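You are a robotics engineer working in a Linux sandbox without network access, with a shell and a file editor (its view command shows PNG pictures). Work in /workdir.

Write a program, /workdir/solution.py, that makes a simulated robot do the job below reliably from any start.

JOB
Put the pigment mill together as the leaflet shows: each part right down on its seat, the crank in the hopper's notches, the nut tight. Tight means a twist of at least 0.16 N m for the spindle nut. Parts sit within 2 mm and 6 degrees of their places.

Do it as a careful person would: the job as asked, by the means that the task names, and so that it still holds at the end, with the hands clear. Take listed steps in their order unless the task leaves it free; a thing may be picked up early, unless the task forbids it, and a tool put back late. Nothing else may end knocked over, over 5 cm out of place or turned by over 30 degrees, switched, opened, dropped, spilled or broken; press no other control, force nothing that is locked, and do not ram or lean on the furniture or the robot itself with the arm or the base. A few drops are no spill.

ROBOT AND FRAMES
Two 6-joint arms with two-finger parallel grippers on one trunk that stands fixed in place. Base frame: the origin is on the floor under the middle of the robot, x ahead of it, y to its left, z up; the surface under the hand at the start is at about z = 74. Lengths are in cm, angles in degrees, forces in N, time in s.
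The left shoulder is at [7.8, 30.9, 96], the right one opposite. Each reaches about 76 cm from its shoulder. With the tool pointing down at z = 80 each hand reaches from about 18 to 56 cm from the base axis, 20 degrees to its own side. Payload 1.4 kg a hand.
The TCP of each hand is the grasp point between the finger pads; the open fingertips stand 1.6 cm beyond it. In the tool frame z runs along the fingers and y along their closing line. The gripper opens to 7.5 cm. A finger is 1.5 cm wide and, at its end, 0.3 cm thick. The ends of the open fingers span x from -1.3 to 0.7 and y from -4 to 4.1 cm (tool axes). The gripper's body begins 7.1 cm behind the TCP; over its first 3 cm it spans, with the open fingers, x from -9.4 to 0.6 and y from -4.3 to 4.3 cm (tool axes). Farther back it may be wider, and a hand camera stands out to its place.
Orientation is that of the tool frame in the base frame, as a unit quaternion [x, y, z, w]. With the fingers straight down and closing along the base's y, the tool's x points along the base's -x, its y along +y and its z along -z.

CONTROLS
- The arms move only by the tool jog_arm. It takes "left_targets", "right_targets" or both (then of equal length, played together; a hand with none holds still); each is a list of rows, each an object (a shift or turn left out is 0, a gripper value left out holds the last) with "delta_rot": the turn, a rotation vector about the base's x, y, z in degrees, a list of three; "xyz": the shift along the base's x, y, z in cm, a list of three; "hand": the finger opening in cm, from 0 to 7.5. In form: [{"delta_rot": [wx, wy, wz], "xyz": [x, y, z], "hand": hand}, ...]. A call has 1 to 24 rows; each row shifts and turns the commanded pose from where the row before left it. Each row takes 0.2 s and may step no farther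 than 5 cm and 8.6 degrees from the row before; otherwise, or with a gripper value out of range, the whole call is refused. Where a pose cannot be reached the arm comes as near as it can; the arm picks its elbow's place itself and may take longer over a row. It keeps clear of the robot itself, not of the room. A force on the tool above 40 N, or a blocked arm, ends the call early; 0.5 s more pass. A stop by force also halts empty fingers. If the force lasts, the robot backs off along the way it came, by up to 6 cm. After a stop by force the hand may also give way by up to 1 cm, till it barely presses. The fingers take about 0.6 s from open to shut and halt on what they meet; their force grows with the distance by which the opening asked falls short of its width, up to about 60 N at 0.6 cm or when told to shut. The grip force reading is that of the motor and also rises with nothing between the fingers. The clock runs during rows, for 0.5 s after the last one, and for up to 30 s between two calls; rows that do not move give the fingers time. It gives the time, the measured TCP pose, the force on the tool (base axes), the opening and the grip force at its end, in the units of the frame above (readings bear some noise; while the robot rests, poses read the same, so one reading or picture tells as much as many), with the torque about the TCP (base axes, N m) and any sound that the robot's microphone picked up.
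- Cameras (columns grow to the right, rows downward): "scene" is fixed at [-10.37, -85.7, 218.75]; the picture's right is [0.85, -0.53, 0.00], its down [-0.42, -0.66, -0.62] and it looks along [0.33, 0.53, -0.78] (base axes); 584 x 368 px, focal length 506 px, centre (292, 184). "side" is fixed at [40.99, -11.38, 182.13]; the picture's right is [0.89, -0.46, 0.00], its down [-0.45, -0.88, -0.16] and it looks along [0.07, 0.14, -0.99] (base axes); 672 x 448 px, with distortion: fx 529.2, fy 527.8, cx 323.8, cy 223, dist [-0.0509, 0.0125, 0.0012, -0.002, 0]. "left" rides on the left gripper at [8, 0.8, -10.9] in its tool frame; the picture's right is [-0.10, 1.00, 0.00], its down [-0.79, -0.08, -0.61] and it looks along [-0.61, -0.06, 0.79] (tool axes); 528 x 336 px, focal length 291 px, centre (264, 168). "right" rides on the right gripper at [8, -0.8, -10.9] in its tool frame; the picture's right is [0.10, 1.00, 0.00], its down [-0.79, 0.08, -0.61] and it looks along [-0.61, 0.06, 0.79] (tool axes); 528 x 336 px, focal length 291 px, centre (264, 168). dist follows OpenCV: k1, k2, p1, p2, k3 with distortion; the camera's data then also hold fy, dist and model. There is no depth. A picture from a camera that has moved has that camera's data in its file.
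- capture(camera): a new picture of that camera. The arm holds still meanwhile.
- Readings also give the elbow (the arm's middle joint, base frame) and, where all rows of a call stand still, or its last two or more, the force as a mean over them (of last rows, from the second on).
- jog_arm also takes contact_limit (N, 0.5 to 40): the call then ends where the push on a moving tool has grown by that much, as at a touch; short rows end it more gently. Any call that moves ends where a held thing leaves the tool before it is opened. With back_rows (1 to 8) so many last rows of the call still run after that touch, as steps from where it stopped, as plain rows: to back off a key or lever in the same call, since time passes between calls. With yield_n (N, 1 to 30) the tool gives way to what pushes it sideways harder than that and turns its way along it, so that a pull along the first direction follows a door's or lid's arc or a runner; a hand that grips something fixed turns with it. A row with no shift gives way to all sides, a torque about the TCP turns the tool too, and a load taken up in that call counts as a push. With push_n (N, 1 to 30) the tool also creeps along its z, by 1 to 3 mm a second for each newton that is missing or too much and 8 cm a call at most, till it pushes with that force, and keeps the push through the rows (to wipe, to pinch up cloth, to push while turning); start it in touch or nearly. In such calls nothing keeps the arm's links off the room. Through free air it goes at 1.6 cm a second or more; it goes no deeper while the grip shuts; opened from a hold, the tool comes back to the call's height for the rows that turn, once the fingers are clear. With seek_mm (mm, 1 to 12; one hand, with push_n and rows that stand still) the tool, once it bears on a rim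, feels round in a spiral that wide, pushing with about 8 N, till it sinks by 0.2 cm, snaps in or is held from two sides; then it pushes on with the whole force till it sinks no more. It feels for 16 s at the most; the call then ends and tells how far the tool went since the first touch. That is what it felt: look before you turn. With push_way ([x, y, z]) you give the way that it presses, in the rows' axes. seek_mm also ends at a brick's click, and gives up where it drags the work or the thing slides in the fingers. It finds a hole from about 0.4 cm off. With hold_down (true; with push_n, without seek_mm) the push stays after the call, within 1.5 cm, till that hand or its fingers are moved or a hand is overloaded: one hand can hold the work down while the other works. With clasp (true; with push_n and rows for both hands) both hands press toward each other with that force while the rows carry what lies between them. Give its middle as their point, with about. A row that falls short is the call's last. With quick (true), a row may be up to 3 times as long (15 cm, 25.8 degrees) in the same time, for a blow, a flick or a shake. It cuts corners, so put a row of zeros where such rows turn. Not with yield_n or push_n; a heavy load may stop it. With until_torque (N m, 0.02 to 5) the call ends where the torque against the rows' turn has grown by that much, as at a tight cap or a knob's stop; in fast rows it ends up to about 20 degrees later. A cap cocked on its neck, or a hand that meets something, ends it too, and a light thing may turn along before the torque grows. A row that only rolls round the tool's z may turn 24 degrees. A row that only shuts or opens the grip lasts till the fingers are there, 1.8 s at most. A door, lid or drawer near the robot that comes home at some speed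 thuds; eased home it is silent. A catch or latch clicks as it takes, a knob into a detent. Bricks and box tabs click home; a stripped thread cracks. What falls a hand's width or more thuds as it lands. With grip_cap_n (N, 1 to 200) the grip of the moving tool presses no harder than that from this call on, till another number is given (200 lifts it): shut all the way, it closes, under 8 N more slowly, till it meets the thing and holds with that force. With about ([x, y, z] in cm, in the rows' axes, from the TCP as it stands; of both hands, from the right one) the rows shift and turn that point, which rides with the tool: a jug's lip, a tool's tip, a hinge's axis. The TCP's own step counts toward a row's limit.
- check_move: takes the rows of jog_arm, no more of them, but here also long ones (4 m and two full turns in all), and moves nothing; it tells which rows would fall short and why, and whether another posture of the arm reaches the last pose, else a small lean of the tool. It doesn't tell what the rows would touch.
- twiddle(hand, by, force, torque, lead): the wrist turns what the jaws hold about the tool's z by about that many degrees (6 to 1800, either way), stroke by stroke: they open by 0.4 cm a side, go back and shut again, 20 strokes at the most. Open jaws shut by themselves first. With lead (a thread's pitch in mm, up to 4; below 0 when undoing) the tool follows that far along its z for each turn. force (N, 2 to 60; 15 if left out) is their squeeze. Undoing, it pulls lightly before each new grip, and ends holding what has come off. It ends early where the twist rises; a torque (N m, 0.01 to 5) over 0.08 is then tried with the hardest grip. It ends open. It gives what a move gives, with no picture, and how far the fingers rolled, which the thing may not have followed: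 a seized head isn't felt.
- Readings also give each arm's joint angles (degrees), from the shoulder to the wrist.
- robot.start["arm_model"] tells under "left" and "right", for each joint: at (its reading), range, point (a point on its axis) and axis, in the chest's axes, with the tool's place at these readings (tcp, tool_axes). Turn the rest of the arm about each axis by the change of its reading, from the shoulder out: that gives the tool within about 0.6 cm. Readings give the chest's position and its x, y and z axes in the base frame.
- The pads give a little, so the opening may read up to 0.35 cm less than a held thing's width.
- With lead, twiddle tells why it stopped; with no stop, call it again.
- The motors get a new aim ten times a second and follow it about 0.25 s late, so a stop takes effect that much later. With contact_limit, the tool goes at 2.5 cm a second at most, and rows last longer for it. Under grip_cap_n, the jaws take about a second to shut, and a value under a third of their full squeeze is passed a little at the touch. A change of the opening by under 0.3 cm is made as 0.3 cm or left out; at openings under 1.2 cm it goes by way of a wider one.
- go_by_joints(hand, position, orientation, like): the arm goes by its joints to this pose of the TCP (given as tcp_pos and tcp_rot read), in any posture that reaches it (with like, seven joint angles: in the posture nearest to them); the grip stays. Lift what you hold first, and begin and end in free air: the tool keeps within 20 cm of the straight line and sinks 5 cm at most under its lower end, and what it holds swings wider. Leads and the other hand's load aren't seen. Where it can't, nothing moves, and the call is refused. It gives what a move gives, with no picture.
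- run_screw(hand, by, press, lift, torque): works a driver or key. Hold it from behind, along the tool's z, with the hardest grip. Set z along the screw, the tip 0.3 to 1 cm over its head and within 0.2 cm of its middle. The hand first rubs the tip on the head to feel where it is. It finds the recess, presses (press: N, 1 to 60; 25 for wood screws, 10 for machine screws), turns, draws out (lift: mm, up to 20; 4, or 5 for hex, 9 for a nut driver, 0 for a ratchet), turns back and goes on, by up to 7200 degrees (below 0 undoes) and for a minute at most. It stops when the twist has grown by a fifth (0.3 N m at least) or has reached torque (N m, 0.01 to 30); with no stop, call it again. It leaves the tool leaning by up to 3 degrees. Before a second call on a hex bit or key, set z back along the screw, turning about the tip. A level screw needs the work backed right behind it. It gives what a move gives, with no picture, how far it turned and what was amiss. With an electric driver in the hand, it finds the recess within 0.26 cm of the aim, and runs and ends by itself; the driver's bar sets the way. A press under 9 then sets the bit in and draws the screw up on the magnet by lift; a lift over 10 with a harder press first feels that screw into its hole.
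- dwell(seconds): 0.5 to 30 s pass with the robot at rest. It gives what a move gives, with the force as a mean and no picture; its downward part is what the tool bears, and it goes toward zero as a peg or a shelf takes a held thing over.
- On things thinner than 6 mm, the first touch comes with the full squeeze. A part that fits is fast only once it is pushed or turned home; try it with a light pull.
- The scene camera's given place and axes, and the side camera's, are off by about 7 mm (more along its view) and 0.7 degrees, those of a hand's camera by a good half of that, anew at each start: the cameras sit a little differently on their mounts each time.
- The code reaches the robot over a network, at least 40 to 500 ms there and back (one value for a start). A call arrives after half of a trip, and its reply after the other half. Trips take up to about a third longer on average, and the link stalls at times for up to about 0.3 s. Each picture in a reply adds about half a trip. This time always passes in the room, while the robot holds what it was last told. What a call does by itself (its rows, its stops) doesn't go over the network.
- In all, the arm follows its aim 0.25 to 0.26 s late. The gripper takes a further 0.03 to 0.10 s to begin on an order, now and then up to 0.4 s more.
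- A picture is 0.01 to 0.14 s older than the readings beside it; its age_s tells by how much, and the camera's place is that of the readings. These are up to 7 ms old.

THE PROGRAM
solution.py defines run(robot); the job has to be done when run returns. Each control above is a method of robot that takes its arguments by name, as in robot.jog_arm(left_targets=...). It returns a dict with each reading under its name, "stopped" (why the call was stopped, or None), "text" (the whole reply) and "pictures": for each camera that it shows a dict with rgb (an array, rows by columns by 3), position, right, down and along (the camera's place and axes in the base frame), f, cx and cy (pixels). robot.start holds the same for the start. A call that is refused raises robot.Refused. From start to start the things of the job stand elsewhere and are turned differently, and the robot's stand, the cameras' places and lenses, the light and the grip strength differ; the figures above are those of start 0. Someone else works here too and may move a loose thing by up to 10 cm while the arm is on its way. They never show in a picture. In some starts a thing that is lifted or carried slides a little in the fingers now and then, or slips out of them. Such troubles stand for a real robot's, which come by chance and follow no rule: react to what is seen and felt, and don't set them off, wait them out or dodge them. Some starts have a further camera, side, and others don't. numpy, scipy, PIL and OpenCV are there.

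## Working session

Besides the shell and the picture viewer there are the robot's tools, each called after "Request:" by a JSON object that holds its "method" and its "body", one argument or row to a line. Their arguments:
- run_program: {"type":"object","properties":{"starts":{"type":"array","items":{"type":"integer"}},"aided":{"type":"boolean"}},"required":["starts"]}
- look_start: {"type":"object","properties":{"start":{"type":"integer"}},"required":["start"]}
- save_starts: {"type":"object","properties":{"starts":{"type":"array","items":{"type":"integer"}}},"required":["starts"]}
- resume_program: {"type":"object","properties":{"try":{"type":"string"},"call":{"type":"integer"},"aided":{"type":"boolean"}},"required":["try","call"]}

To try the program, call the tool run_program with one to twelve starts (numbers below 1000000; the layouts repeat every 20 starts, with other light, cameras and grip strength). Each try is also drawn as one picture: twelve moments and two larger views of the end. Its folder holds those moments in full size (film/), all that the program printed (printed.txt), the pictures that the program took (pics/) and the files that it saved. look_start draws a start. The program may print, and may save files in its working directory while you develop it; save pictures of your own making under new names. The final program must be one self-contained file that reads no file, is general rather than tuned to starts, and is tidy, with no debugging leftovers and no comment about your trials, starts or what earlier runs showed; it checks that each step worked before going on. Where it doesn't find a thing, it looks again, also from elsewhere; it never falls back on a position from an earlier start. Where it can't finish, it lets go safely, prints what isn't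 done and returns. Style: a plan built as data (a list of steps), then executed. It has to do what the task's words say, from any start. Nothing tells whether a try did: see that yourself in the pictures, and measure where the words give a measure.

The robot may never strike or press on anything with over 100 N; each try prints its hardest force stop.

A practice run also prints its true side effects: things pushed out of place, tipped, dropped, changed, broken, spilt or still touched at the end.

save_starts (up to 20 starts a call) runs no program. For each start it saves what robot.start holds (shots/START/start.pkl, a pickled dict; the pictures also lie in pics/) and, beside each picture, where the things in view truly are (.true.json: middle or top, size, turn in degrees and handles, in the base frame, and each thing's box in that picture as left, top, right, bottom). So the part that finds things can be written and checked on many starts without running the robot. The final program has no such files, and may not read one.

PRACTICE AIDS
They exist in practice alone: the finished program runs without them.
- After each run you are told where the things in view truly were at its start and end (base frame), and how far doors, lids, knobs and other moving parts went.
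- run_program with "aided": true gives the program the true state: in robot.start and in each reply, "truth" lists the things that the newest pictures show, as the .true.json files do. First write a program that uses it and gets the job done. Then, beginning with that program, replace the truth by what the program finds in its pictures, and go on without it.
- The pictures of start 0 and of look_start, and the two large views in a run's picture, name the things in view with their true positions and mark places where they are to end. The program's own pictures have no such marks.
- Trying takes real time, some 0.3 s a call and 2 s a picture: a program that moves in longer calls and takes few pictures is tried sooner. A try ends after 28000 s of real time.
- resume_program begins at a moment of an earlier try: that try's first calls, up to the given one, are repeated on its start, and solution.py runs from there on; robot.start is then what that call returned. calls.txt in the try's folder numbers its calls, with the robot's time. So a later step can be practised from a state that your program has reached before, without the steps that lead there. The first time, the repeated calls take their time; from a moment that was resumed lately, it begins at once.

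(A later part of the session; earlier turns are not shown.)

```bash
cd /workdir/dev/src; sed -n 290,560p f_job.py; cat g_plan.py; cat y_state.py; cat ../mkd.sh ../mk.sh
```

```text
                return
            hand.step_to(raised(hand.pose(), behind + 0.8), pace=0.5)
        raise Trouble(f"the {part.name} does not go onto the spindle")

    def settle(self, hand, fitting, yaw):
        """Lowers the part along the spindle and onto its seat, feeling for its key."""
        part = self.part(fitting.model)
        for offset in (0, 0, 3, -3, 6, -6, 0, 10, -10):
            ready = fitting.seat + fitting.key + 0.35
            behind = self.sink(hand, part, ready, 1.5, push=0.8)
            if self.height(part) < ready + 0.5:
                self.observe(hand, fitting)
                if fitting.key:
                    self.bring(hand, part, ready - 0.1, yaw + offset, 0.08, tries=4)
                behind = self.sink(hand, part, fitting.seat - 1.0, 0.35, fitting.push)
            hand.arm.forget_play(0.6)
            self.observe(hand, fitting)
            gap = self.height(part) - fitting.seat
            hand.step_to(raised(hand.pose(), behind), pace=0.5)
            if gap < 0.3:
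                return
            self.bring(hand, part, self.height(part) + 0.5, yaw + offset, 0.08, tries=2)
        raise Trouble(f"the {part.name} does not go down to its seat")

    def let_go(self, hand, fitting):
        """Opens the fingers and draws them back."""
        hand.grip(min(Hand.OPEN, fitting.width + 1.4))
        hand.move(hand.pose() @ pose((0, 0, -5.5)), pace=1.2)

    def mount(self, fitting):
        """Notes that the part has been left on the spindle."""
        part, height = self.part(fitting.model), THREAD_TOP if fitting.model is NUT else fitting.seat
        place = self.mill.pose() @ upright((0, 0, height), yaw_of(self.on_mill(part)))
        part.put(self.part(fitting.on), place, (0.02, 0.02, 0.04, 0.1, 0.1, 2))

    def forget(self, part):
        """Notes that the part has got away, and lies somewhere below where it was."""
        place = np.r_[part.pose()[:2, 3], self.world.board.pose()[2, 3]]
        part.put(self.world.board, upright(place, yaw_of(part.pose())), SLID)
        part.known = False

    def is_seated(self, fitting):
        part = self.part(fitting.model)
        return self.is_mounted(part) and abs(self.height(part) - fitting.seat) < 0.2

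    def nearest_yaw(self, fitting, yaw):
        """The final yaw, relative to the mill, that is nearest to a yaw in the base frame."""
        return min(self.final_yaws(fitting), key=lambda final: abs(wrap(final - yaw))) - yaw_of(self.mill.pose())

    def carry(self, fitting):
        """Takes the part and gets it onto the spindle. Returns its yaw on the mill."""
        part = self.part(fitting.model)
        hand, turning = self.approach(fitting)
        self.worker, self.source = hand, part.pose()
        self.take(hand, fitting)
        hand.move(raised(hand.pose(), 3), pace=1)
        self.look(hand, part)
        hand.move(raised(hand.pose(), SPINDLE_TIP + 1.8 - self.height(part)), 1.0, pace=1.8)
        self.check_grip(hand, fitting)
        yaw = self.nearest_yaw(fitting, yaw_of(self.source) + turning)
        self.thread_on(hand, fitting, yaw)
        return yaw

    def is_at(self, hand, fitting):
        return norm(apply(hand.pose(), TIP) - apply(self.part(fitting.model).pose(), fitting.handle)) < 2

    def reach_in(self, hand, fitting, grasp):
        """Brings open fingers around a part that is on the spindle."""
        grasp = inv(self.mill.pose()) @ grasp
        hand.grip(min(Hand.OPEN, fitting.width + 2.2))
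        hand.travel(self.mill.pose() @ grasp @ pose((0, 0, -5)), self.safe_height(), 0.3)
        self.look(hand)
        hand.move(self.mill.pose() @ grasp @ pose((0, 0, -1.5)), 0.3, TIP, pace=1)
        hand.move(self.mill.pose() @ grasp, 0.15, TIP, pace=1)

    def put_back(self, hand, fitting):
        """Returns the held part to where it was taken from, on a slant that lays it flat if it droops."""
        part, clear = self.part(fitting.model), SPINDLE_TIP + 2
        hand.move(raised(hand.pose(), max(0.0, clear - self.height(part))), 0.8, pace=1)
        for back, height in ((1, clear), (1, 8), (0.4, 4), (0, 1.5)):
            hand.move(self.source @ pose((-back * fitting.handle[0], 0, height)) @ inv(part.local), 0.5, pace=1.5)
        self.sink(hand, part, -1.0, 0.35)
        part.hand_over(self.world.board, SLID)
        self.let_go(hand, fitting)

    def recover(self, fitting):
        """After trouble with a part: frees the hand, and makes sure whether the part is on the spindle."""
        part, hand = self.part(fitting.model), self.worker
        if hand and part.parent is hand.arm:
            hand.jog([{}] * 4)
            if self.holds(hand, fitting):
                self.put_back(hand, fitting)
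            elif norm(self.on_mill(part)[:2, 3]) < 1:
                self.mount(fitting)
            else:
                hand.grip(Hand.OPEN)
        if self.is_mounted(part):
            if self.is_at(hand, fitting):
                self.let_go(hand, fitting)
            self.watch(self.other(hand))
            if self.confirm(part, turned=part):
                return
        self.forget(part)

    def persevere(self, fitting, action):
        for attempt in range(7):
            try:
                if attempt:
                    self.recover(fitting)
                return action()
            except Trouble as trouble:
                print(f"Trouble with the {fitting.model.name}: {trouble}.")
        raise Trouble(f"gave up on the {fitting.model.name}")

    # ------------------------------------------------------------ turning the nut

    def nut_pose(self, heading):
        """The tool around the nut, high enough for the fingertips to pass over the crank."""
        return raised(self.grasp_pose(FITTINGS[NUT], heading, 40), 0.35)

    def swing(self, hand, angle, stride, **options):
        """Turns the hand about the spindle, following its thread; below 0 is clockwise, and down."""
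        mill, start = self.mill.pose(), hand.pose()
        angles = np.linspace(0, angle, math.ceil(abs(angle) / stride) + 1)[1:]
        return hand.glide([mill @ upright((0, 0, a * PITCH / 360), a) @ inv(mill) @ start for a in angles], **options)

    def regrip_nut(self, hand, heading, squeeze):
        """Opens the fingers, swings them round to the heading, and takes the nut where the camera sees it."""
        nut, start = self.part(NUT), hand.heading()
        hand.grip(5.2)
        headings = np.linspace(start, heading, math.ceil(abs(heading - start) / 7.5) + 1)
        if hand.glide([raised(self.nut_pose(h), 0.25) for h in headings]):
            raise Trouble(f"the {hand.name} hand was stopped beside the nut")
        nut.loosen((0, 0, 0.03, 0, 0, 0))
        if not self.look(hand, turned=self.part(RUNNER))[nut]:
            raise Trouble("lost sight of the nut")
        hand.move(self.nut_pose(heading), 0.13, TIP, tries=3)
        hand.move(self.nut_pose(heading), 0.4, TIP, tries=2)
        hand.grip(0, squeeze)
        self.check_grip(hand, FITTINGS[NUT])

    def snug(self, hand, idle):
        """Turns the nut in small steps till the twist, less the arm's own friction, says that it is tight."""
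        twists = [0.0]
        while twists[-1] < TIGHT and len(twists) < 26:
            self.swing(hand, -1.5, 2)
            twists.append(hand.arm.torque[2] - idle)
        self.swing(hand, 1.5, 2)
        return np.mean(sorted(twists)[-3:]) > 0.75 * TIGHT

    def run_down(self, gap):
        """Turns the nut stroke by stroke till it is this near to its seat or, with no gap, till it is tight."""
        hand, nut, fitting, idle = self.worker, self.part(NUT), FITTINGS[NUT], [0.08]
        middle = hand.bearing(self.mill.pose()[:3, 3])
        self.park(self.other(hand))
        if not self.is_at(hand, fitting):
            self.reach_in(hand, fitting, self.nut_pose(middle))
        for _ in range(45):
            self.regrip_nut(hand, middle + 34, 20)
            left = self.height(nut) - fitting.seat
            if self.height(nut) > THREAD_TOP - 0.1:
                hand.step_to(raised(hand.pose(), -0.12))
            binds = self.swing(hand, -74, 6.8 if gap else 3.2, until_torque=0.15) or left < -0.06
            if gap and left < (0.2 if binds else gap):
                return self.let_go(hand, fitting)
            if not binds:
                idle.append(hand.arm.torque[2])
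                continue
            self.regrip_nut(hand, middle + 18, 30)
            if not self.is_seated(fitting):
                self.swing(hand, 16, 4)
            elif not gap and self.snug(hand, np.median(idle)):
                return self.let_go(hand, fitting)
        raise Trouble("the nut does not go down")

    # ------------------------------------------------------------ the steps of the plan

    def survey(self):
        self.find(list(self.world.parts.values()))
        self.crank_yaw = yaw_of(self.part(CRANK).pose())

    def stack(self, model):
        fitting, part = FITTINGS[model], self.part(model)

        def attempt():
            if self.is_seated(fitting):
                return
            if self.is_mounted(part):
                self.reach_in(self.worker, fitting, self.grasp_pose(fitting, self.worker.heading(), self.worker.lean()))
                yaw = self.nearest_yaw(fitting, yaw_of(part.pose()))
                self.take(self.worker, fitting)
            else:
                yaw = self.carry(fitting)
            self.settle(self.worker, fitting, yaw)
            self.mount(fitting)
            self.let_go(self.worker, fitting)
            if not (self.confirm(part) and self.is_seated(fitting)):
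                raise Trouble(f"the {part.name} is not on its seat")

        self.persevere(fitting, attempt)

    def screw_nut(self, gap):
        fitting, nut = FITTINGS[NUT], self.part(NUT)

        def attempt():
            if not self.is_mounted(nut):
                self.carry(fitting)
                self.sink(self.worker, nut, THREAD_TOP - 0.35, 0.15, fitting.push)
                self.swing(self.worker, -30, 6)
                self.mount(fitting)
            self.run_down(gap)

        self.persevere(fitting, attempt)

    def straighten_crank(self):
        """Looks at the mill from both sides, and turns the crank by its knob to where the leaflet has it."""
        fitting, crank = FITTINGS[CRANK], self.part(CRANK)
        for _ in range(4):
            for hand in self.hands:
                self.watch(hand)
                self.look(hand, turned=self.part(RUNNER))
            error = wrap(yaw_of(self.mill.pose()) - yaw_of(crank.pose()), 90)
            error += 90 * round(wrap(self.crank_yaw - yaw_of(crank.pose()) - error) / 90)
            if abs(error) < 2.5:
                return
            knob = apply(crank.pose(), fitting.handle)
            hand = min(self.hands, key=lambda hand: norm(hand.arm.points[0] - knob))
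            self.reach_in(hand, fitting, raised(self.grasp_pose(fitting, hand.bearing(knob) - error / 2, 40), 0.6))
            hand.grip(0, 15)
            goal = self.mill.pose() @ upright((0, 0, 0), error) @ inv(self.mill.pose()) @ hand.pose()
            self.swing(hand, error, 3)
            hand.move(goal, 0.12, tries=2)
            self.let_go(hand, fitting)
            play = np.clip(error, -3, 3)
            for part, angle in ((crank, play), (self.part(HOPPER), 0), (self.part(RUNNER), error - play)):
                part.correct(np.array([0, 0, 0, 0, 0, angle]))
                part.loosen((0, 0, 0, 0, 0, 3))
        print(f"The crank is left {error:.0f} degrees from where the leaflet has it.")

    def inspect(self):
        seen = [self.look(hand) for hand in self.hands]
        loose = [model.name for model, fitting in FITTINGS.items()
                 if not (self.is_seated(fitting) and any(view[self.part(model)] for view in seen))]
        if loose:
            raise Trouble("not seen on its seat: " + ", ".join(loose))

    def withdraw(self):
        """Sets down whatever is still held, and takes both hands away."""
        for hand in self.hands:
            try:
                for fitting in FITTINGS.values():
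                    if self.part(fitting.model).parent is hand.arm:
                        self.recover(fitting)
                hand.grip(Hand.OPEN)
                self.park(hand)
            except Trouble as trouble:
                print(f"While withdrawing: {trouble}.")


# ---------------------------------------------------------------- the plan

PLAN = [
    ("find the parts", Job.survey),
    ("seat the bedstone on the square boss", Job.stack, BEDSTONE),
    ("lay the runner stone on the bedstone", Job.stack, RUNNER),
    ("seat the hopper on the runner's square", Job.stack, HOPPER),
    ("lay the crank in the hopper's notches", Job.stack, CRANK),
    ("screw the nut onto the spindle", Job.screw_nut, 0.17),
    ("turn the crank as the leaflet shows it", Job.straighten_crank),
    ("tighten the nut", Job.screw_nut, 0),
    ("check that all parts sit right", Job.inspect),
]


def run(robot):
    job, to_do = Job(robot), list(PLAN)
    try:
        while to_do:
            _, action, *arguments = to_do[0]
            action(job, *arguments)
            to_do.pop(0)
        print("The mill is put together.")
    except (Trouble, robot.Refused) as trouble:
        print(f"Stopped: {trouble}. Not done: {'; '.join(step[0] for step in to_do)}.")
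    job.withdraw()
import base64, zlib
STATE = zlib.decompress(base64.b64decode('eJx0vGc811/cP27vZEf23nuvc+yUkZ3ISEZkz5RKkgiJaBElGQ0kRcP7lGSrrEjIHhnZMqp//+t3ne+Nq0efG92QuqFXz/N6rlcsRZZCJ8n/fE5lSqRQegZFeIRnpnAERgQER8u5HQkK9ZILiPAP9z0cGno4OjOFwS3U60hQYFh4aMSR8MwrmSmU//OdmSnUgZ7/71uuZJqRnM80JPXIvJBpkylhRmpmaWaZkHmU8s9fHh4d7PX//yEyb43MpMT/9/vkKaQ6mZaWlvt+//n8zy9mJOGZHkkGAgQJyUaGhZvAQgaMLPo27+HhAumPEO93rkaiBMFrkt/T7dAtepbmdyqxUDqPNumBzWm488HCfID3SaSYdd39wnd7JOhtz9ZO7QlPtR1o6O0ORLTHF0rCpnwQoTsaZevkAi/tTDxbfsIdOpdQVh5EBjBlj8q9h6MUqMDgXJcqgzccCqteSps9ido3uG1tMuxRAtnofL16LGL3Sx/XsrqI+usXjKkvXYb1TXNksTkOcI4p292jFqKIldQlqgueKO9Ev7+eAoQj30cUFW4poq+VItN0zFaQlNtJbNeTCULgzOr13EBLGDKZtetYrhHi2KTaceqpKXQyonxcmL0HXW3gFXGT1UCXbp65k/v7GGKleZzx66YXSp5wYaz13YlI/s9Hj+HVTeZbrvD/fh1/dp+mMRk95omW7+5eK9Y5h4L50hw5WJYJh3rZxCu0YlBquuBlBrk4+h6ZNX9B+yxaUa3qfPBhBWyTJqU9sO0GoY7pCc3ujWBlzqJzqJMWvXi9T5x/iwWSxMepiX2II6jfuc00yJUQepPX8paNfgAB/+Bxq6wagsq69JY9lwyyO3jmyBNyTpjxniO1cFkBVVpFZO251gc0h6YmKNUpoawU7aMrZqMEvfGvgTPVRshORa43pocFsQ0cIqv5pgrRgQbVyM42wCCdGbWtzA7dhTLLNRzHCW+Lqpgyfku07zNNa/MPKlR6ipIj/JwBLCi95zxvzQufjC0ZudWoQzkK3kx9HwGYndVOPQGOoleZrNuzqxBWxrO5hUTYIzxnkz2MpCOXS2FHf1fCtdcP0HWl77N+O+KhgPXxT149iahjV+GVD/OXUIRMfjgtmT3Mjltqc+WLQaEFQcGimSFQ9fLrc6OHBdC1HRQnmNisoduxFFqR23ZoMn6UT+bTXmRjSs/k9V0G8nyTSfslIYXutbhMaN7gh6gB/Pqt4QOLXHnPp39RgXePzl0Qu3wZbSw1X+09cBlmMqYfj21xR6OXc/qt6+KQCfkEzXaBLWL5XLvtweIBufvCSRPL1NH0bvLut2oKSFCTxmuRXR+NeHCQLB0WhddbHUVdP9HCD2eZNk9ViiCOraOT8kV6MPYp/eBihR4anTdRzLmlBSflcr/ejLVCFPlcsutRLoimcei0djPXX/NGUnTu6i2Y+PfX//fzokz/aF5wHDy9kRMln5iEzuxOdbdkE0AnG8USY4p0oCP/c6aHVmHQzOGK2q/hDPTjQ6Po4dzvwM9tmqlANR+< truncated 32030 characters >Vm+0H370aXXExZ2OGmV23Uu64DJe63CNSY97LJjjZ15uvtH33gXrNXLom3tV/SpfXH33Nwplt20i3Qo8e7kz58t9UdX32r1E1afV/XfVF9E9atTHzH1d1LfHfVDUZ8K9Q9QrrvytpWDrHxa5YYqz1E5e8o/Uy6V8oKU46J8DeUefD+eVL/5o/Gm+gDt29Z+Wu1z1P4z7QvSfg2to2t9U+tOWg/QPK3mzzSvoftN3Qfo+kzvmzqfaZytOJ7AJXD/S+uXmsvH7y95xao1p8Sna7se2Se6PVjS/t1Vu1KVajt/yjrFvuxaf9OHLsfsxD0K3V+U64G1KMpcnxYtwqysT92Tt7n00l6V2mVyhz137EyJT3de5bfOmjG1RdznpffYqWeVChh2YIud73HCW0WuhFmhxVZ5uT0bZ/9RvvVPi44fteKV+XTp102lnTYje/a92iCFU3LYwOw5T+R1is2rdd9nVXaTJlb30I+1PJ1FYzPtvjKmmHP3ftvZUaqmNU63Ghn2hXo6Vv/Y6xecK2EWDEtvH85V3On6NNR/zdBMRv3R1bda/YTV51X9N9UXUf3q1EdM/Z3Ud0f9UNSnQv0DlOuuvG3lICufVrmhynNUzp7yz5RLpbwg5bgoX+P78aQ64R+NN9WhqD5A+7a1n1b7HLX/TPuCtF9D6+ha39S6k9YDNE+r+TPNa+h+U/cBuj7T+6bOZxpnqTudCc1SsKVp2dtvR9YK4depqYP8N6ev6WzJmrN12RQnrWl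Z+iZYFyuN03LAkGYzxwfbwb8tK1lycyXTq+T4t3uXZzHjEiVbePZEdSfbjJUT30+8Zm1vdD9V3iIfbfeXjy5dG37RulXjyJl5fbycl/GG3uxWNr3ZcDpFg2Njyjo18nuc7XMmiZPyZtGOLidym1t7ary8VqyoM2fatFKrMqU0z3pMz59gf2aTpNruZk/zxzRp7/b1Gtk1q7kae/H4K5tSmvx1ylYsu8/bmbYtRc5zp73Mhk63l+ZZ4W6W+ixMXmJcFqP+6OpbrX7C6vOq/pvqi6h+deojpv5O6rujfijqU6H+Acp1V962cpCVT6vcUOU5KmdP+WfKpVJekHJcvh9Pqkf/0XhTvZPqUFQfoH3b2k+rfY7af6Z9QdqvoXV0rW9q3UnrAZqn1fyZ5jV0v6n7AF2f6X1T5zONs+h+58v6v29jxodujeEbWtOJlbOVa974acyEndd/H1zujPUiaqZfz7V5aafffefKq9qZjdenIgeCC1Qwkxf3fRq7YE3nYe+gDofcN1t/vIx7YfvnKM65CpuzFKy4xrq++e2m8XO8HZN8b2jerD+ZvfM6518229dJdqlBtG33Cpi4M/8anPFWEWdkgbYFa8XO4Py2st6nK+OKmKC+o6KlPPTC7rLoTaeeXjGdNPGG+qw4W9xcvNK6+6tZBR3fdtdTvvm1sPGed3je8Nlezuq9kw6c7uFnRnYbcyb3hBpm49ZhDWoEx3LUH119q9VPWH1e1X9TfRHVr059xNTfSX131A9FfSrUP0C57srbVg6y8mmVG6o8R+XsKf9MuVTKC/p+PCn34EfjTXV1qndSHYrqA7RvW/tptc9R+8+0L0j7NbSO/m19M3LdSesBmqfV/JnmNXS/qfsAXZ/pfVPnM42ziw0OJvfqecz0HJMo8ZQVWc3QJ0nfvFyWz7nY92DNN/EO2pOuLXo2zKpi5pQdsPP8lOZmw4DplfefPmryPV0Q/eDlVE6V0k/CGrx6Ys2Pe7hO6bzxnG2pa+bp8riCiR0SVPnQoeamZ7TyK8bd7eM4tfcV6HbisLUp6eBhQ8Y/s/IsvV1navi9RcjKj/2crRftkitCp/d5/6f1afLGn6IcfWrPHHjgQG2X6KZ/zHGhJV69sB+MW5l8Xvur9uFWW97kvPjeKrotzoard+KanhkKZn3X7LN1tESyy+sfLbRKz+taLN3ME5b6o6tvtfoJq8+r+m+qL6L61amPmPo7qe+O+qGoT4X6ByjXXXnbykFWPq1yQ5XnqJw95Z8pl+r78aR8jR+NN9Vvqq5O9U6qQ1F9gPZtaz+t9jlq/5n2BWm/htbRtb6pdSetB2ieVvNnmtfQ/abuA3R9pvdNnc80zgalODgky+vEZt6yNQc/Vdptt626fcbyOMvtzfEmZD5VJZZzarK5d39ANJP6UcnFhxOmMFPeFDt/PNVYK0uUWV7DXS/YF1t2Xv1bWKh9d85F71p+sZwTOf56MDv3OytgwEHvGWc/2/Fzh3T/4J3cjCj/rOnRdu+s/Mvfz8kX8MoKTNXizNlrt+wSUdMeLFM2/P5oVA2PkC1JTeJNw5cPfhjVKT9ykUvvDYnN/dSeqVMlTeccy5Y75vQkyU2rJlOWzm8Qy3mz5p5r9piP7IOfa/TLeeGu1fnW2+yZZlywB66tGJY+dLWt/ujqW61+wurzqv6b6ouofnXf+ohF9ndS3x31Q1GfCvUPUK678raVg6x8WuWGKs9ROXvKP/t+PCnH5UfjTXXCqt9UXZ3qnVSHovoA7dvWflrtc9T+M+0L0n4NraNrfVPrTloP0Dyt5s80r6H7Td0H6PpM75s6n2mcfc40MvfvTeOahQObZF7x6Z79afaDO4PanbKaeP48oF7BBGZiE6vutiAPZ6Mz50izupvtQhUL9M18cq91e/3sCVWnT7c7NTu6vcGHW9bFqZl3vqp9xw55nvT2VreXVpNMIasK1blpd0i1KpPbirfW/N1tMl7eGtUZ3D/f2o9drlsL2iRwjRKyye6XOuzw5ck37LM/54l12C3MylGiRvGK7vfsTf1v7sw26IW9P8o8/09tXMz5FG8btp/10ip508pTrfIVq2PJzS13vZ5n58qe/kjOfeutvNfyHZhaeImVfti9bMHRL1nqj66+1eonrD6v6r+pvojqV6c+YurvpL476oeiPhXqH6Bcd+VtKwdZ+bTKDVWeo3L2vh9Pygv60XhTPbrqhFW/qbo61TupDkX1Adq3rf202ueo/WfaF6T9GlpH1/qm1p20HqB5Ws2faV5D95u6D9D1md43dT7TOCsyam35g7GjmdF7D78fN+6QdXxpmHfHc8mc+b2Gdpt0JbbT+WnYyRyjtlp1qncb0jjqCTu4zfzJ+xrstdMUf/7O2vXYuhPzUIp0M8Ps6xeC/0peLolpWWl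jn5UZKjtZUrXNmOOvxGZok/T960cv5iyb0W3Gi40epmjHNSM+7PV2PPJUKDSxckmnW9Rc1dNNT22i3F4dPd0aT2fJWxf3uIVLmFuB82uVaVvICV1tTSwQfh5/tWpYoeqpT9nX0+6pkrHGPftN7Tn+c9xeWfeHHmv6U5UTdv+wGx75vJKa86XbFHH7ObZRf3T1rVY/YfV5Vf9N9UVUvzr1EVN/J/XdUT8U9alQ/wDluitvWznIyqdVbqjyHL8fT8ql+tF4U+6B6tFVJ6z6TdXVqd5JdSiqD9C+be2n1T5H7T/TviDt19A6utY3te6k9QDN02r+TPMaut/UfYCuz/S+qfOZxlmqhxd72LEGmLMnvFd7XvUzvesEB7+ZX9fscxkRa+zHJ1bBc0+8L3vEdS547p/s+qKKdfdg3oS5F3k4Z2rHaz17X14Tr8mgwD8Cqjjlz8U+dOBNTKfi4sk+Zfp6mMNdos77rUYxJ3jZ5VJrN6Uwga0e5mw3J4s5Xr13nyyZopouy6ve35Qmh9mScNuNTmOTmgsT0uTteD/8vN2xRKIhWfOZ5SvTPxr21NNcXD0j79BB2YxHxt83uB9OZM7nKb6yb/0n1kGPxav3tD1hf3h/9X2BuK6mUeYqNXu9c3fK7u1+olG6vbb6o6tvtfoJq8+r+m+qL6L61amPmPo7qe+O+qGoT4X6ByjXXXnbykFWPq1yQ78fT8o/+9F4U76Gcg9Uj646YdVvqq5O9U6qQ1F9gPZtaz+t9jlq/5n2BWm/htbRtb6pdSetB2ieVvNnmtfQ/abuA3R9pvdNnc80zi5Nnpjzz+utTM2Ut7ZWONLa1E6erevjgPN2kqaDLu8bfdSqdDzB0W3znlsxBy2+03qtj9Mu+859lQ7kNpke71z8oF0tZ0VflxRBg0qa7ev+KHImdSnnReeSy0Yljmn2BCc687BoUXPes3D1sM7RHOv4zF2/nIzrlHi1suCRa5ZJMza0TIw9Ps7J+B/v5UlexAzee6yp19J8zoFYKa+8WFbOJKzqvebzm5qm/vWfmxSJkcRx31Ew6dXPT60/fIIOT8242349adKerDFjGO+uP7ccusTTHJiU3qm+Kq7pUcS/z8lS+R31R1ffavUTVp9X9d9UX0T1q1MfMfV3Ut8d9UNRnwr1D1Cuu/K2lYOsfNrvx5Ny9n403pTjonwN5R6oHl11wqrfVF2d6p1Uh6L6AO3b1n5a7XPU/jPtC9J+Da2ja31T605aD9A8rebPNK+h+03dB+j6TO+bOp9pnGVt0uHloVjHTJbDtTuVGpLOmb2x4TDjFdvYnQ4arzQxncKpOr77M7ic8dsX7+31G81MOo8q78c37+fMWzG//qOq6Uz/zD3utnnxyW6yOMuMqHsSmLwxzg4tdepP+0KughcrHnhovUpz7ni6o6es65dyuszcetRacCAo06Ijd+yXlecmSBHlkXV+V7aBgyvet/OXvJw4tNYta1uLdLkTXLhgJ4lTMtqCtweslU+XefTKesH+XDWb79Jji+waGZ8n71/0k/3Hpjolfxpy1y6aP27dWvv2Wbl/GTsux7OiTpdji3veLpvVUX909a1WP2H1eVX/TfVFVL869RFTfyf13VE/FPWpUP8A5borb1s5yN+PJ+U5/mi8KS9IOS7K11DugerRVSes+k3V1aneSXUoqg/Qvm3tp9U+R+0/074g7dfQOrrWN7XupPUAzdNq/kzzGrrf1H2Ars/0vqnzmcZZjOBmW2I+DjGvEhx5OrNWCSdeCq+lFWJ1dw4M63WjRs9+JtecJAWbJJrtFOo3bHBpz0Fm7Y1npRtv8zGZW7keT32lsHOobcVH2Y7mNoMzbczxMXcSUzvd8i6pT8UySZc3zVjOK7PJGi/+s/BLDKvl27grL1fZaJdZnN2j1st4TuNxfx091/+iVW9n0Ya9StyyM08YNWTn7Wjm7rOWK8a6vrFdezQakmXxeytzxz7vYhw6bdt14p7qOjaF2d01Spm1dZKbvyYUfnQx5kf73tlJz8onTWuehO2t3mpUEqfD7DzptrXPZNQfXX2r1U9YfV7Vf1N9EdWvTn3E1N9JfXfUD0V9KtQ/QLnuytv+fjwpN/RH4025VMoLUo6L8jWUe6B6dNUJq35TdXWqd1IdiuoDtG9b+2m1z1H7z7QvSPs1tI6u9U2tO2k9QPO0mj/TvIbuN3UfoOszvW/qfHYrcpzlK7lw0LZK48yQch7Ln/Ub4MzwX/bb2qkzzZCec3xz9R7idOtWrXSUVkMdjxjpQkq0cjOJHtRc2KWru3N5/v3erQNTmrhtx1+tfS2uOXUtR7R2+aOZyc/H/rS3dnLTYtqF4i71LtkLEm1aa+16aZXuf3z5grOujlulUeO6XI9mBjb6bc/CAW/tVz0T51mce4A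d/HT/66mXjtt3Q580vrXrmVUkXrq01+efto+VSJZw9vKEJnqW7E0bbnpiZd99uFuKZGF286Ev3GsXyWDm5c/T5Y/31c0B112TBrfL52TM+rb6mqXljPqjq2+1+gmrz6v6b6ovovrVqY+Y+jup7476oahPhfoHKNf9+/GkfNofjTflnymXSnlBynFRvoZyD1SPrjph1W+qrk71TqpDUX2A9m1rP632OWr/mfYFab+G1tG1vql1J60HaJ5W82ea19D9pu4DdH2m9834keezoZHjrMNJK13V3lNM42JvW7jvneHcv7x9onuaEFPBJdOjyk/9zbQJx2LdsgKcJTmcD0se13BKLJ666ahbRSfDsEWx6tdvaLbuPWW36ZbHxLry/Hhbl9f2wimVgpad9Hb+vLzkQJMMnubE1bBW0+YVcx72co81dH5Wk3G4+Tx8Wgmn/tyNIXl/Tm3eFRh0c3afQubgOLeB+bJmMCO8Ww/a297NOVSocad9brlM0dc9L9Zzq+VU6mAnLDPFzen+oXGFPAUKmdnHr9QYPLqTc73WLJ+5k/uZBhW67szRcZxzw/1O6Oo3PR31R1ffavUTVp9X9d9UX0T1q1MfMfV3Ut8d9UNRnwr1D/h+PCkH+Ufj7VvOXmT+mXKplBekHBflayj3QPXoqhNW/abq6lTvpDoU1Qdo37b202qfo/afaV+Q9mtoHV3rm1p30nqA5mk1f6Z5Dd1v6j5A12dHIt83p0eez5pGjrO4Zpl3/0rPTbSP757MSvVH+PvmzmUv3g5ztoYk/fDgpTGP8m89MrhnCbMtesJW/c4Uc0aXrlms5ZnCZnr9KU2jd8ziTK8Q1u5FzkpOn5sPfxtweoqdrciztyFRsjpvriavMuF2flMtq9PnxIZETr/z18r+5ZnSXAi9PGrTNHdnZellxQvnzmgWxZy5o/321M6BZ1PHXt7z1h678cyoy5uM87RwpThF1lnOgR6uXQpMfWEVbvPnn6HDqztDh1ZxHlY8YW08/r5Yxo01TYbH3apdWdrCzAw5v7ZB+jrOymHxK9Y/PMeoP7r6VqufsPq8qv+m+iKqX536iKm/k/ruqB+K+lR8P56Ut/2j8aY8R+XsKf9MuVTKC1KOi/I1lHugenTVCat+U3V1qndSHYrqA7RvW/tptc9R+8+0L0j7NbSOrvVNrTtpPUDztJo/07yG7jd1H5A78vpsYOT75t3I89nHDxHjzHtGCheXV8/NzKPZUk1tO8esG5ysceeuNR23uycOpcvVzMk98vCnGQtSmmgbWudt1aqKc+zDoDOuDSxzbV2umkWiNDWjLnn7nb5kORvLNYudpoev2Zlr49jpnUs5fa53r1fnbg6n0ucWmxYWrO6Ur3D3VNx2562saRrXiV/e02n/flzXhGMKmXzToid7UDqBiRK71sf3CxqYhNFXzn92p6LxP9Low4rC6ZwPh5utOdGol6lWKFbqd1fbO8NzlziQK3tlp2tmp0zY9N/MwCw1D/qcbmuGN56wLuWZacardeJ46/cPd9QfXX2r1U9YfV7Vf1N9EdWvTn3E1N9JfXd+1A/lf8t1V26o8hyVs6f8M+VSKS9IOS7K11DugerRVSes+k3V1aneSXUoqg/Qvm3tp9U+R+0/074g7dfQOrrWN7XupPUAzdNq/kzzGrrfLBJ5H6DrM71vHo48n82KHGdLvHdfSJqylm9IUEizYJdmHZsGtggJiBEQq0KUISEBcYaFVAvJUSFqhRgVYgwNCUgYHK1loZARwyM+Gj0gSeXKlct/Dvf1PxWihH+JEaX6RxzvJ/9lwv5//7hzgyelnbu9mu//9riv30mc5oFNO7Rt3LNp9xC/7bXcajUZML5KsEvzpu3adQmptCNqcIx2/k1bhDQMyfHP7zVm+F/SjSjlOXXKF6FOlIDyIduzrHXmdSoe98zcoybKz0mjrZq224n492vf/v/lef+Lr7b7r+k71i93ouS51Waxddh4fxXmRJl0/8C2yddMlEOHFuxbevrrV/MPjtE0sH2X//llxo/4wk3yVU7RPHDeUyd72XdHneRhptiZiY83vzzuxMpcO36S+dF99+14eWf0tfXGY9CK/fvHu25/NNdk7phxp5MzeNxx99GLnOjz95Ys733WOD//lq5ukRPOszjvWzh+a02CXOt/j/901Q++rYgBEf78/XcWyTnwQLVQp/6E/evbZrvrtMix5M8bw8KcQj9tWTYydQbfT6cG1N505rEZEDdk2OP965zpZc49zxpvuXPFfXPpZnXXmXXJ3uQe1CDISRfcIKzsjDAnR66tzUeXu2t+TtG1dMCzLNv/mx/3/3zYXcMPe8Sj8vt+PfypCvgePhQufu2Iv9f1jfx4lcj/W9u/fLVh/8MvgI62OWNvOTrltikT8+fqt4u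eNVtXjF4YdcROJ4Xvq6F319x1Wm0eWDp3tCfOsI4dVu6d98HZ4PpufJElu8y7tnfKtBwzzPklZ/tXL/7abFY9OLfNSf6nubnw98TVC1wyDY6dnplp8PUffDf/Otppkrb5tC3DFjMuRcYiDfLfdTJV7VsuT7sw56BvwIkF/dx8ByTcWyrs2GNjVcu3Y0X79SbR9TW/5pi9yuw9+K74U9+nTqOfZx7PO8rH+XBnapHxw8OcXv0LDFtd565JXeDUz9deZ/1/eLS/juW1hXxbfuXn+/XvzytH/D1b6Yi/e1eJ+Pst38ij7R/s0qlpYFCXkL4hOYLjtG/drp1bs6Zd/H94GvpyHMbPHVv83evHZuwvSVL/snCB8yjKzW0uFTM5s395NHlFmQq+VYsEFq6ycIG5H2OV15fHnSz0plevbJ4m44v5VxJ3euj8+mjWofHn3Ezjn1cFJBjp6cQZ1/3e58+PzcYg9/p7Tnf8X05KEcdheIUYw0KCYzfzb9ElqGOH//x6Z+XoGu31h8dm/enrSWavmOacyFJy3e/vWjuXX9U/MTF3gDkSFuNQqlXTTPYeWxN9Cn9c2/Rtx/8xpIGJNuBT4432cKf+p/NJO09obcbXiFV67L2GTr8cN8o+C3+9LXx3Fv15UZL/6qQ4vIJL+OuNH9i1Qwf/QLf//TVXO+raf9avjvFbH5pz+47H5szmdH2jXq/gfCj/+WmZ31ebBmeiPAz/uNP6fuqAL4+7WL2H36wPCZ0jbxe+qzynu/Po5zm1n2eObVK9qe63504FU/zDmmJfjvGezGMahLZJ/X/xmhM079ipU/hrDvj6v//4ood9CD04fsQm0/j3shM8zz82ldK/25G+bxfz6L6b57ucy02xyd4Xip9/7GyOdWNk95GbTIFx+fu3rtbSCZs8q+z8doucX7cvbR7yorVz9+PpLqVqBDodalzveTX8RW8PTRO12YiM/xcv2uXrW9B/fLFbhgTm371jo4n1rmFlc/Gx+f2ed72oZrCzzWtb40bxFjupb5drM/HiY8ccPPzy+a6Npl+JAbtz1QwwZ9y9zlY7Ps9cbeQeOt3uaHI/6Vsw+eRBZvSkj6XHhr/Y9CdTnI1aNvv/xYuN16VT6w4t2vm7dega9MOXHP4r3j+ww9XlrT3GOx3mTjyTKOSOmd/Kr/bx3jecKDWf3Fh3+KQZuCDViGnvHpva2bIefl93tsn1au6psIEjTf/J6z4PzHzcWZKk1fyJ+WaZm9uvLuvT7YZT/GPxjudC7jjb4xf55cLAj//lL160YSFdg126BIWfNr6eNWKFj+bwodEipHJwjCD/HkEhdexoUaIEtW7v37hLETdPD8+47fxbBjUOat6pcaeO4R+pn8/Hw6eAu1t+bw8fb3e3woU88hdu+K/HBHYMCn9MnvDP8wx/kJeHp/uXr+Hp5e4W8bHIh3YPbN0lqHHLjoHN/SMeXvDrAwp+eXShf3tMUMfAzl0jH+SZ7+tXyxfxxfJFPq5VYOtOjbu3bhEUUMTNx6NAxAdbtu7Qyj9Qz+Dp4RXx4TYdW3cIcmvaoVU7/y/fS57wbyb8ZRb48h/PL6+1sI9HIXc3Hx+P8Bdc2NMjf/gzhT/EM/KZ/Ns169g9/NO8wh8b/gDvfB5e4f/zypfPw7th3MDWrQL+fpzC/7WA95fPz/fly4Qfp4J/f8zfjlP+vx0n74j/5dND/3GcCn393n2+PuzfH/TtQIX/S/7II/RvD/v+OEV89J8HKuLj3x0pL+8vT1rYo7AOVL4vxyz8QIU/VaHCX35w4Y/w0lN9O1D5PPJ9ecX5Cn159JcDFf5qmgf4dwlyCz9IrYNad+wQeRQiXnD41y34r4c07fH1qevr6ER8N+5fv8N/HbNvH9BHGzYMCY4ZMYBD/DT8g+P/fRh/uS708y26/es/+fmWudRp7pm4xf1868xskOPlzjH+f3t0+A/q66OdoF7X/FYk6+1nnkR8RT9TpVml408Xf/j2T/7Bib8f3BGfGhbx7v2vP5i7X69pp/oHu/5jqEd8SoieTX/QR/yDE3036kP8fNNHfpOu/xj7IX4mNOK5Iv/x7z/Xr0+1vWj/yMOQIvIb0zELPx5dIl6vb/WykdcltSK+WPhnRTzGP/hvvxoRhzWLS/pNVe8P8fP1TZjsy2v28230+9cv4x+c4N9+SSIe7lsq/NB3mue3vaCufeos+PqHf3v4tx9Dp8iD/q8fQ8DvQVvb9HvnZ5pE/FP4Qf3HL0/E50YedT/nVuRT6Tv1D07yz1+lr59j5n13/P/2OYm//736208iyT9/u/72o0jyz9+xiIORW8cg85er7UOH//azqO0W+YfqdSO+C99aenAu78jjG+9vv34RXzDHmK8j2m97Mf2UG/WPfPkJ//0X8evj++vpvv3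Bt863H/S/fiu/PPbr0dEP4dvL/HZ0vvzzt4/+43H//s//eJx/+IVtUGDX8CMa/rgv71IxOjRt7//3K8bgmM39OwQFRvyQfMvrxXroD9WTRh6SGF1a94p8VAodr29/+PajjB5xu1s14tsOfyds3S4opEKU4LgtO3b8Mh46Ne4V8TWqndBvRPWIJ+ga/vICNn5/bRj6by9rez4d/OqRP6mALT94RbEjX1HANr/tFSI+K8CuECXA+e7Zf/+3Z//+Ki/y6fVFC397et/Irx759Dpa354+nl5f+NNHbkT9H59+2dfRqafX9VrE01aK+O3y21782w9jaMQvdOTT5o78NfSNoz8k/tt3Xesf33X1mJGvrkbEH/S0/37lFfHkP6+NeIl/e/Io//Y9x/n+yc2b//jk//qevf/tkP/9biviqStEnty3azT71vj9337a2SMf8K8/uP/tcP+Hp64V8Rv/7anbtg5yi5xvinjqijrk35662vZ/+66raQTk1wOiRJxgfvTU30aMDrl/cOxOrZsHdQ30j7jbdPl6qvn6x9jfTiH/vPyNHnH3n3LI/aqb0g8p5JuzwZidLwN8tmf48oFG9SMnzyK+1o8/e3+s4tNqztzi3Bj0x+Elfz027Xr0mu9eqk/EhFWMFh27/6ennphxdNfOae6azBfe9muzdZ2J/eVrLQ2L+GSXpu06dmj1Hz77eJTL0eKMDDOpq55P06fpGnOoYYXwV3P36+ROcNSW4af8wNxff0zB0Zr3CP9bp8hTSLTmPcP/5h9xuMOfptXXyxGzdkOZ2Qe2DwqOHtiq2T+ftVKVqJUSR6sQfdjXGcOuXv+aMQyO2ifkf5gzLBklQ+QZAwAAAAAAAAAAAAAAAAAAAAAAAAAAAAAAAAAAAAAAAAAAAAAAAAAAAAAAAAAAAAAAAAAAAAAAAAAAAAAAAAAAAAAAAAAAAAAAAAAAAAAAAAAAAAAAAAAAAAAAAAAAAAAAAAAAAAAAAAAAAAAAAAAAAAAAAAAAAAAAAAAAAAAAAAAAAAAAAAAAAAAAAAAAAAAAAAAAAAAAAAAAAAAAAAAAAAAAAAAAAAAAAAAAAAAAAAAAAAAAAAAAAAAAAAAAAAAAAAAAAAAAAAAAAAAAAAAAAAAAAAAAAAAAAAAAAAAAAAAAAAAAAAAAAAAAAAAAAAAAAAAAAAAAAAAAAAAAAAAAAAAAAAAAAAAAAAAAAAAAAAAAAAAAAAAAAAAAAAAAAAAAAAAAAAAAAAAAAAAAAAAAAAAAAAAAAAAAAAAAAAAAAAAAAAAAAAAAAAAAAAAAAAAAAAAAAAAAAAAAAAAAAAAAAAAAAAAAAAAAAAAAAAAAAAAAAAAAAAAAAAAAAAAAAAAAAAAAAAAAAAAAAAAAAAAAAAAAAAAAAAAAAAAAAAAAAAAAAAAAAAAAAAAAAAAAAAAAAAAAAAAAAAAAAAAAAAAAAAAAAAAAAAAAAAAAAAAAAAAAAAAAAAAAAAAAAAAAAAAAAAAAAAAAAAAAAAAAAAAAAAAAAAAAAAAAAAAAAAAAAAAAAAAAAAAAAAAAAAAAAAAAAAAAAAAAAAAAAAAAAAAAAAAAAAAAAAAAAAAAAAAAAAAAAAAAAAAAAAAAAAAAAAAAAAAAAAAAAAAAAAAAAAAAAAAAAAAAAAAAAAAAAAAAAAAAAAAAAAAAAAAAAAAAAAAAAAAAAAAAAAAAAAAAAAAAAAAAAAAAAAAAAAAAAAAAAAAAAAAAAAAAAAAAAAAAAAAAAAAAAAAAAAAAAAAAAAAAAAAAAAAAAAAAAAAAAAAAAAAAAAAAAAAAAAAAAAAAAAAAAAAAAAAAAAAAAAAAAAAAAAAAAAAAAAAAAAAAAAAAAAAAAAAAAAAAAAAAAAAAAAAAAAAAAACA/5+b0CpqxB9CgkKadQ2O0c6/ZVBI35AcwbE7dezSOqh1xw4hATECYlWIMiQkIM6wkGohOSpErRA9/C/pRpRKmWHI/aqbLnv7Hj4Uzr1sxP8b1Pf98rWCXQJbtwoI+g+f/fRF+bpDC20wnY4MP3756mMz/uCv5Zy+lczXz47RomP3//TUB/LtXu3R4a4J/TDsxYUzq52jpc8+eVE+LOKTXZq269ih1X/47GazT+d/XCjMnIoTkKldjyXOzzP6Z9s59K7z5bMDPvv5Bub2/iI4WvMeIX6+nfp/PULhf+sZ/jf/iOMV/iSt/Bt3CfEz6wrXSdys0ok20cOP5D+eslKVqJUSR6sQfVhIm7jh/z6iZJQMsf/f+UkDAAAAAAAAAAAAAAAAAAAAAAAAAAAAAAAAAAAAAAAAAAAAAAAAAAAAAAAAAAAAAAAAAAAAAAAAAAAAAAAAAAAAAAAAAAAAAAAAAAAAAAAAAAAAAAAAAAAAAAAAAAAAAAAAAAAAAAAAAAAAAAA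AAAAAAAAAAAAAAAAAAAAAAAAAAAAAAAAAAAAAAAAAAAAAAAAAAAAAAAAAAAAAAAAAAAAAAAAAAAAAAAAAAAAAAAAAAAAAAAAAAAAAAAAAAAAAAAAAAAAAAAAAAAAAAAAAAAAAAAAAAAAAAAAAAAAAAAAAAAAAAAAAAAAAAAAAAAAAAAAAAAAAAAAAAAAAAAAAAAAAAAAAAAAAAAAAAAAAAAAAAAAAAAAAAAAAAAAAAAAAAAAAAAAAAAAAAAAAAAAAAAAAAAAAAAAAAAAAAAAAAAAAAAAAAAAAAAAAAAAAAAAAAAAAAAAAAAAAAAAAAAAAAAAAAAAAAAAAAAAAAAAAAAAAAAAAAAAAAAAAAAAAAAAAAAAAAAAAAAAAAAAAAAAAAAAAAAAAAAAAAAAAAAAAAAAAAAAAAAAAAAAAAAAAAAAAAAAAAAAAAAAAAAAAAAAAAAAAAAAAAAAAAAAAAAAAAAAAAAAAAAAAAAAAAAAAAAAAAAAAAAAAAAAAAAAAAAAAAAAAAAAAAAAAAAAAAAAAAAAAAAAAAAAAAAAAAAAAAAAAAAAAAAAAAAAAAAAAAAAAAAAAAAAAAAAAAAAAAAAAAAAAAAAAAAAAAAAAAAAAAAAAAAAAAAAAAAAAAAAAAAAAAAAAAAAAAAAAAAAAAADg/7RTf6FVlmEAwP23gRIVMWIUzCKhNclZltRsna9hfd5IiTSHOOZZ+6Y7zc22sxIrkUQkWEmwCLsqvAi7kC5HSOcwqW7Ki24MQ9A7wUFGTAqE+s7352ymNbqJLn6/m317n+99v+d93vc5AAAAAAAAAAAAAAAAAAAAAAAAAAAAAAAAAAAAAAAAAAAAAAAAAAAAAAAAAAAAAAAAAAAAAAAAAAAAAAAAAAAAAAAAAAAAAAAAAAAAAAAAAAAAAAAAAAAAAAAAAAAAAAAAAAAAAAAAAAAAAAAAAAAAAAD8xz4815g+TJWn+icmJlcWx/b17RsdiIan3p5qLd21dMmS+O/ksmJ5qneqNaxuOtoyve3q0TC4t3Vu5viuR8J8oTDomYgHWq+HwfYtaSjoPlHzcVjtmEtC0WTDWHFkT1RbKlmt/3A2N/okeYiS0e58xd7D86P17+QPyWhQ/3p06XYrdN/23cFgwbu9eQ751+Is948OjZTzLIPmfN6z2UP17l3J7tNlVzcdvByeborDV2vFmf1LhouE1+Th4I7vYt+HQUf878HLW9Jw8EQWfv5SlkTH/pPnV3W+loafm80mvfDNYE0YbFgWV3rubDb74WSpePbFZFYYtDck5xdvckXxwNB4vsdbqhtWri3IsnLxg71jXzzwdViYLb51/4Vt9928iVtn3xReZPYi4cLs7s8HZn57Kizk71XeOT/efOOltEKFY2vK29//dWtY6Xvw0TceOx4v8/Mf67Zc+awl3mPj+PDQQJTs8t1UNLm8/Mr+5C4Hm2aSUsXVuVCr8ZthsPx0chrR5Mry6OhwX/FAVK9QJVs1rBy5+NH1taUr9S+nmzhyqm39y48Xw0JWt7Cwu3/rD7+cupGG8ywLeZaVepYTey/XWu3puNWStNbuWNUZn1YYPFQ7qZbpBS22Y3Vy8eIW68lbbE92wm2dyQlHpU3pOv/j/iptnk+x3lzVv2mu7IyqncfSjd6c3iLh1vQ8w+oz+W9Tx8L26Ho17cjqxjzHjk+T5kvDm3em16L65PGs7BsWbCzoShsxnn0gPaegPenBwXiHW+d3eEth61ckvRnnCk33NJxZFl/b5rYT67+689+11j/PXiycj9bfq4w1nFl6cqQ9ba3Blhdf7/vxdFg4lN3E+o9CVOpOd5i3Vaknv75BV3YkG/dmd3RFOjsq7ZyvSr5S3DjlM6VDv/8UVgavNb43/eW3WTtlo3kz13NYNLOJ2Lo/AQ9Q9dw='))
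#!/bin/bash
# debug build; extra files appended
/workdir/dev/mk.sh a_geom.py b_shapes.py c_vision.py d_world.py e_motion.py f_job.py g_plan.py y_debug.py "$@"
#!/bin/bash
# usage: mk.sh files...  -> solution.py
cd /workdir/dev/src; cat "$@" > /workdir/solution.py; cd /workdir; python3 -m py_compile solution.py && wc -l solution.py
```

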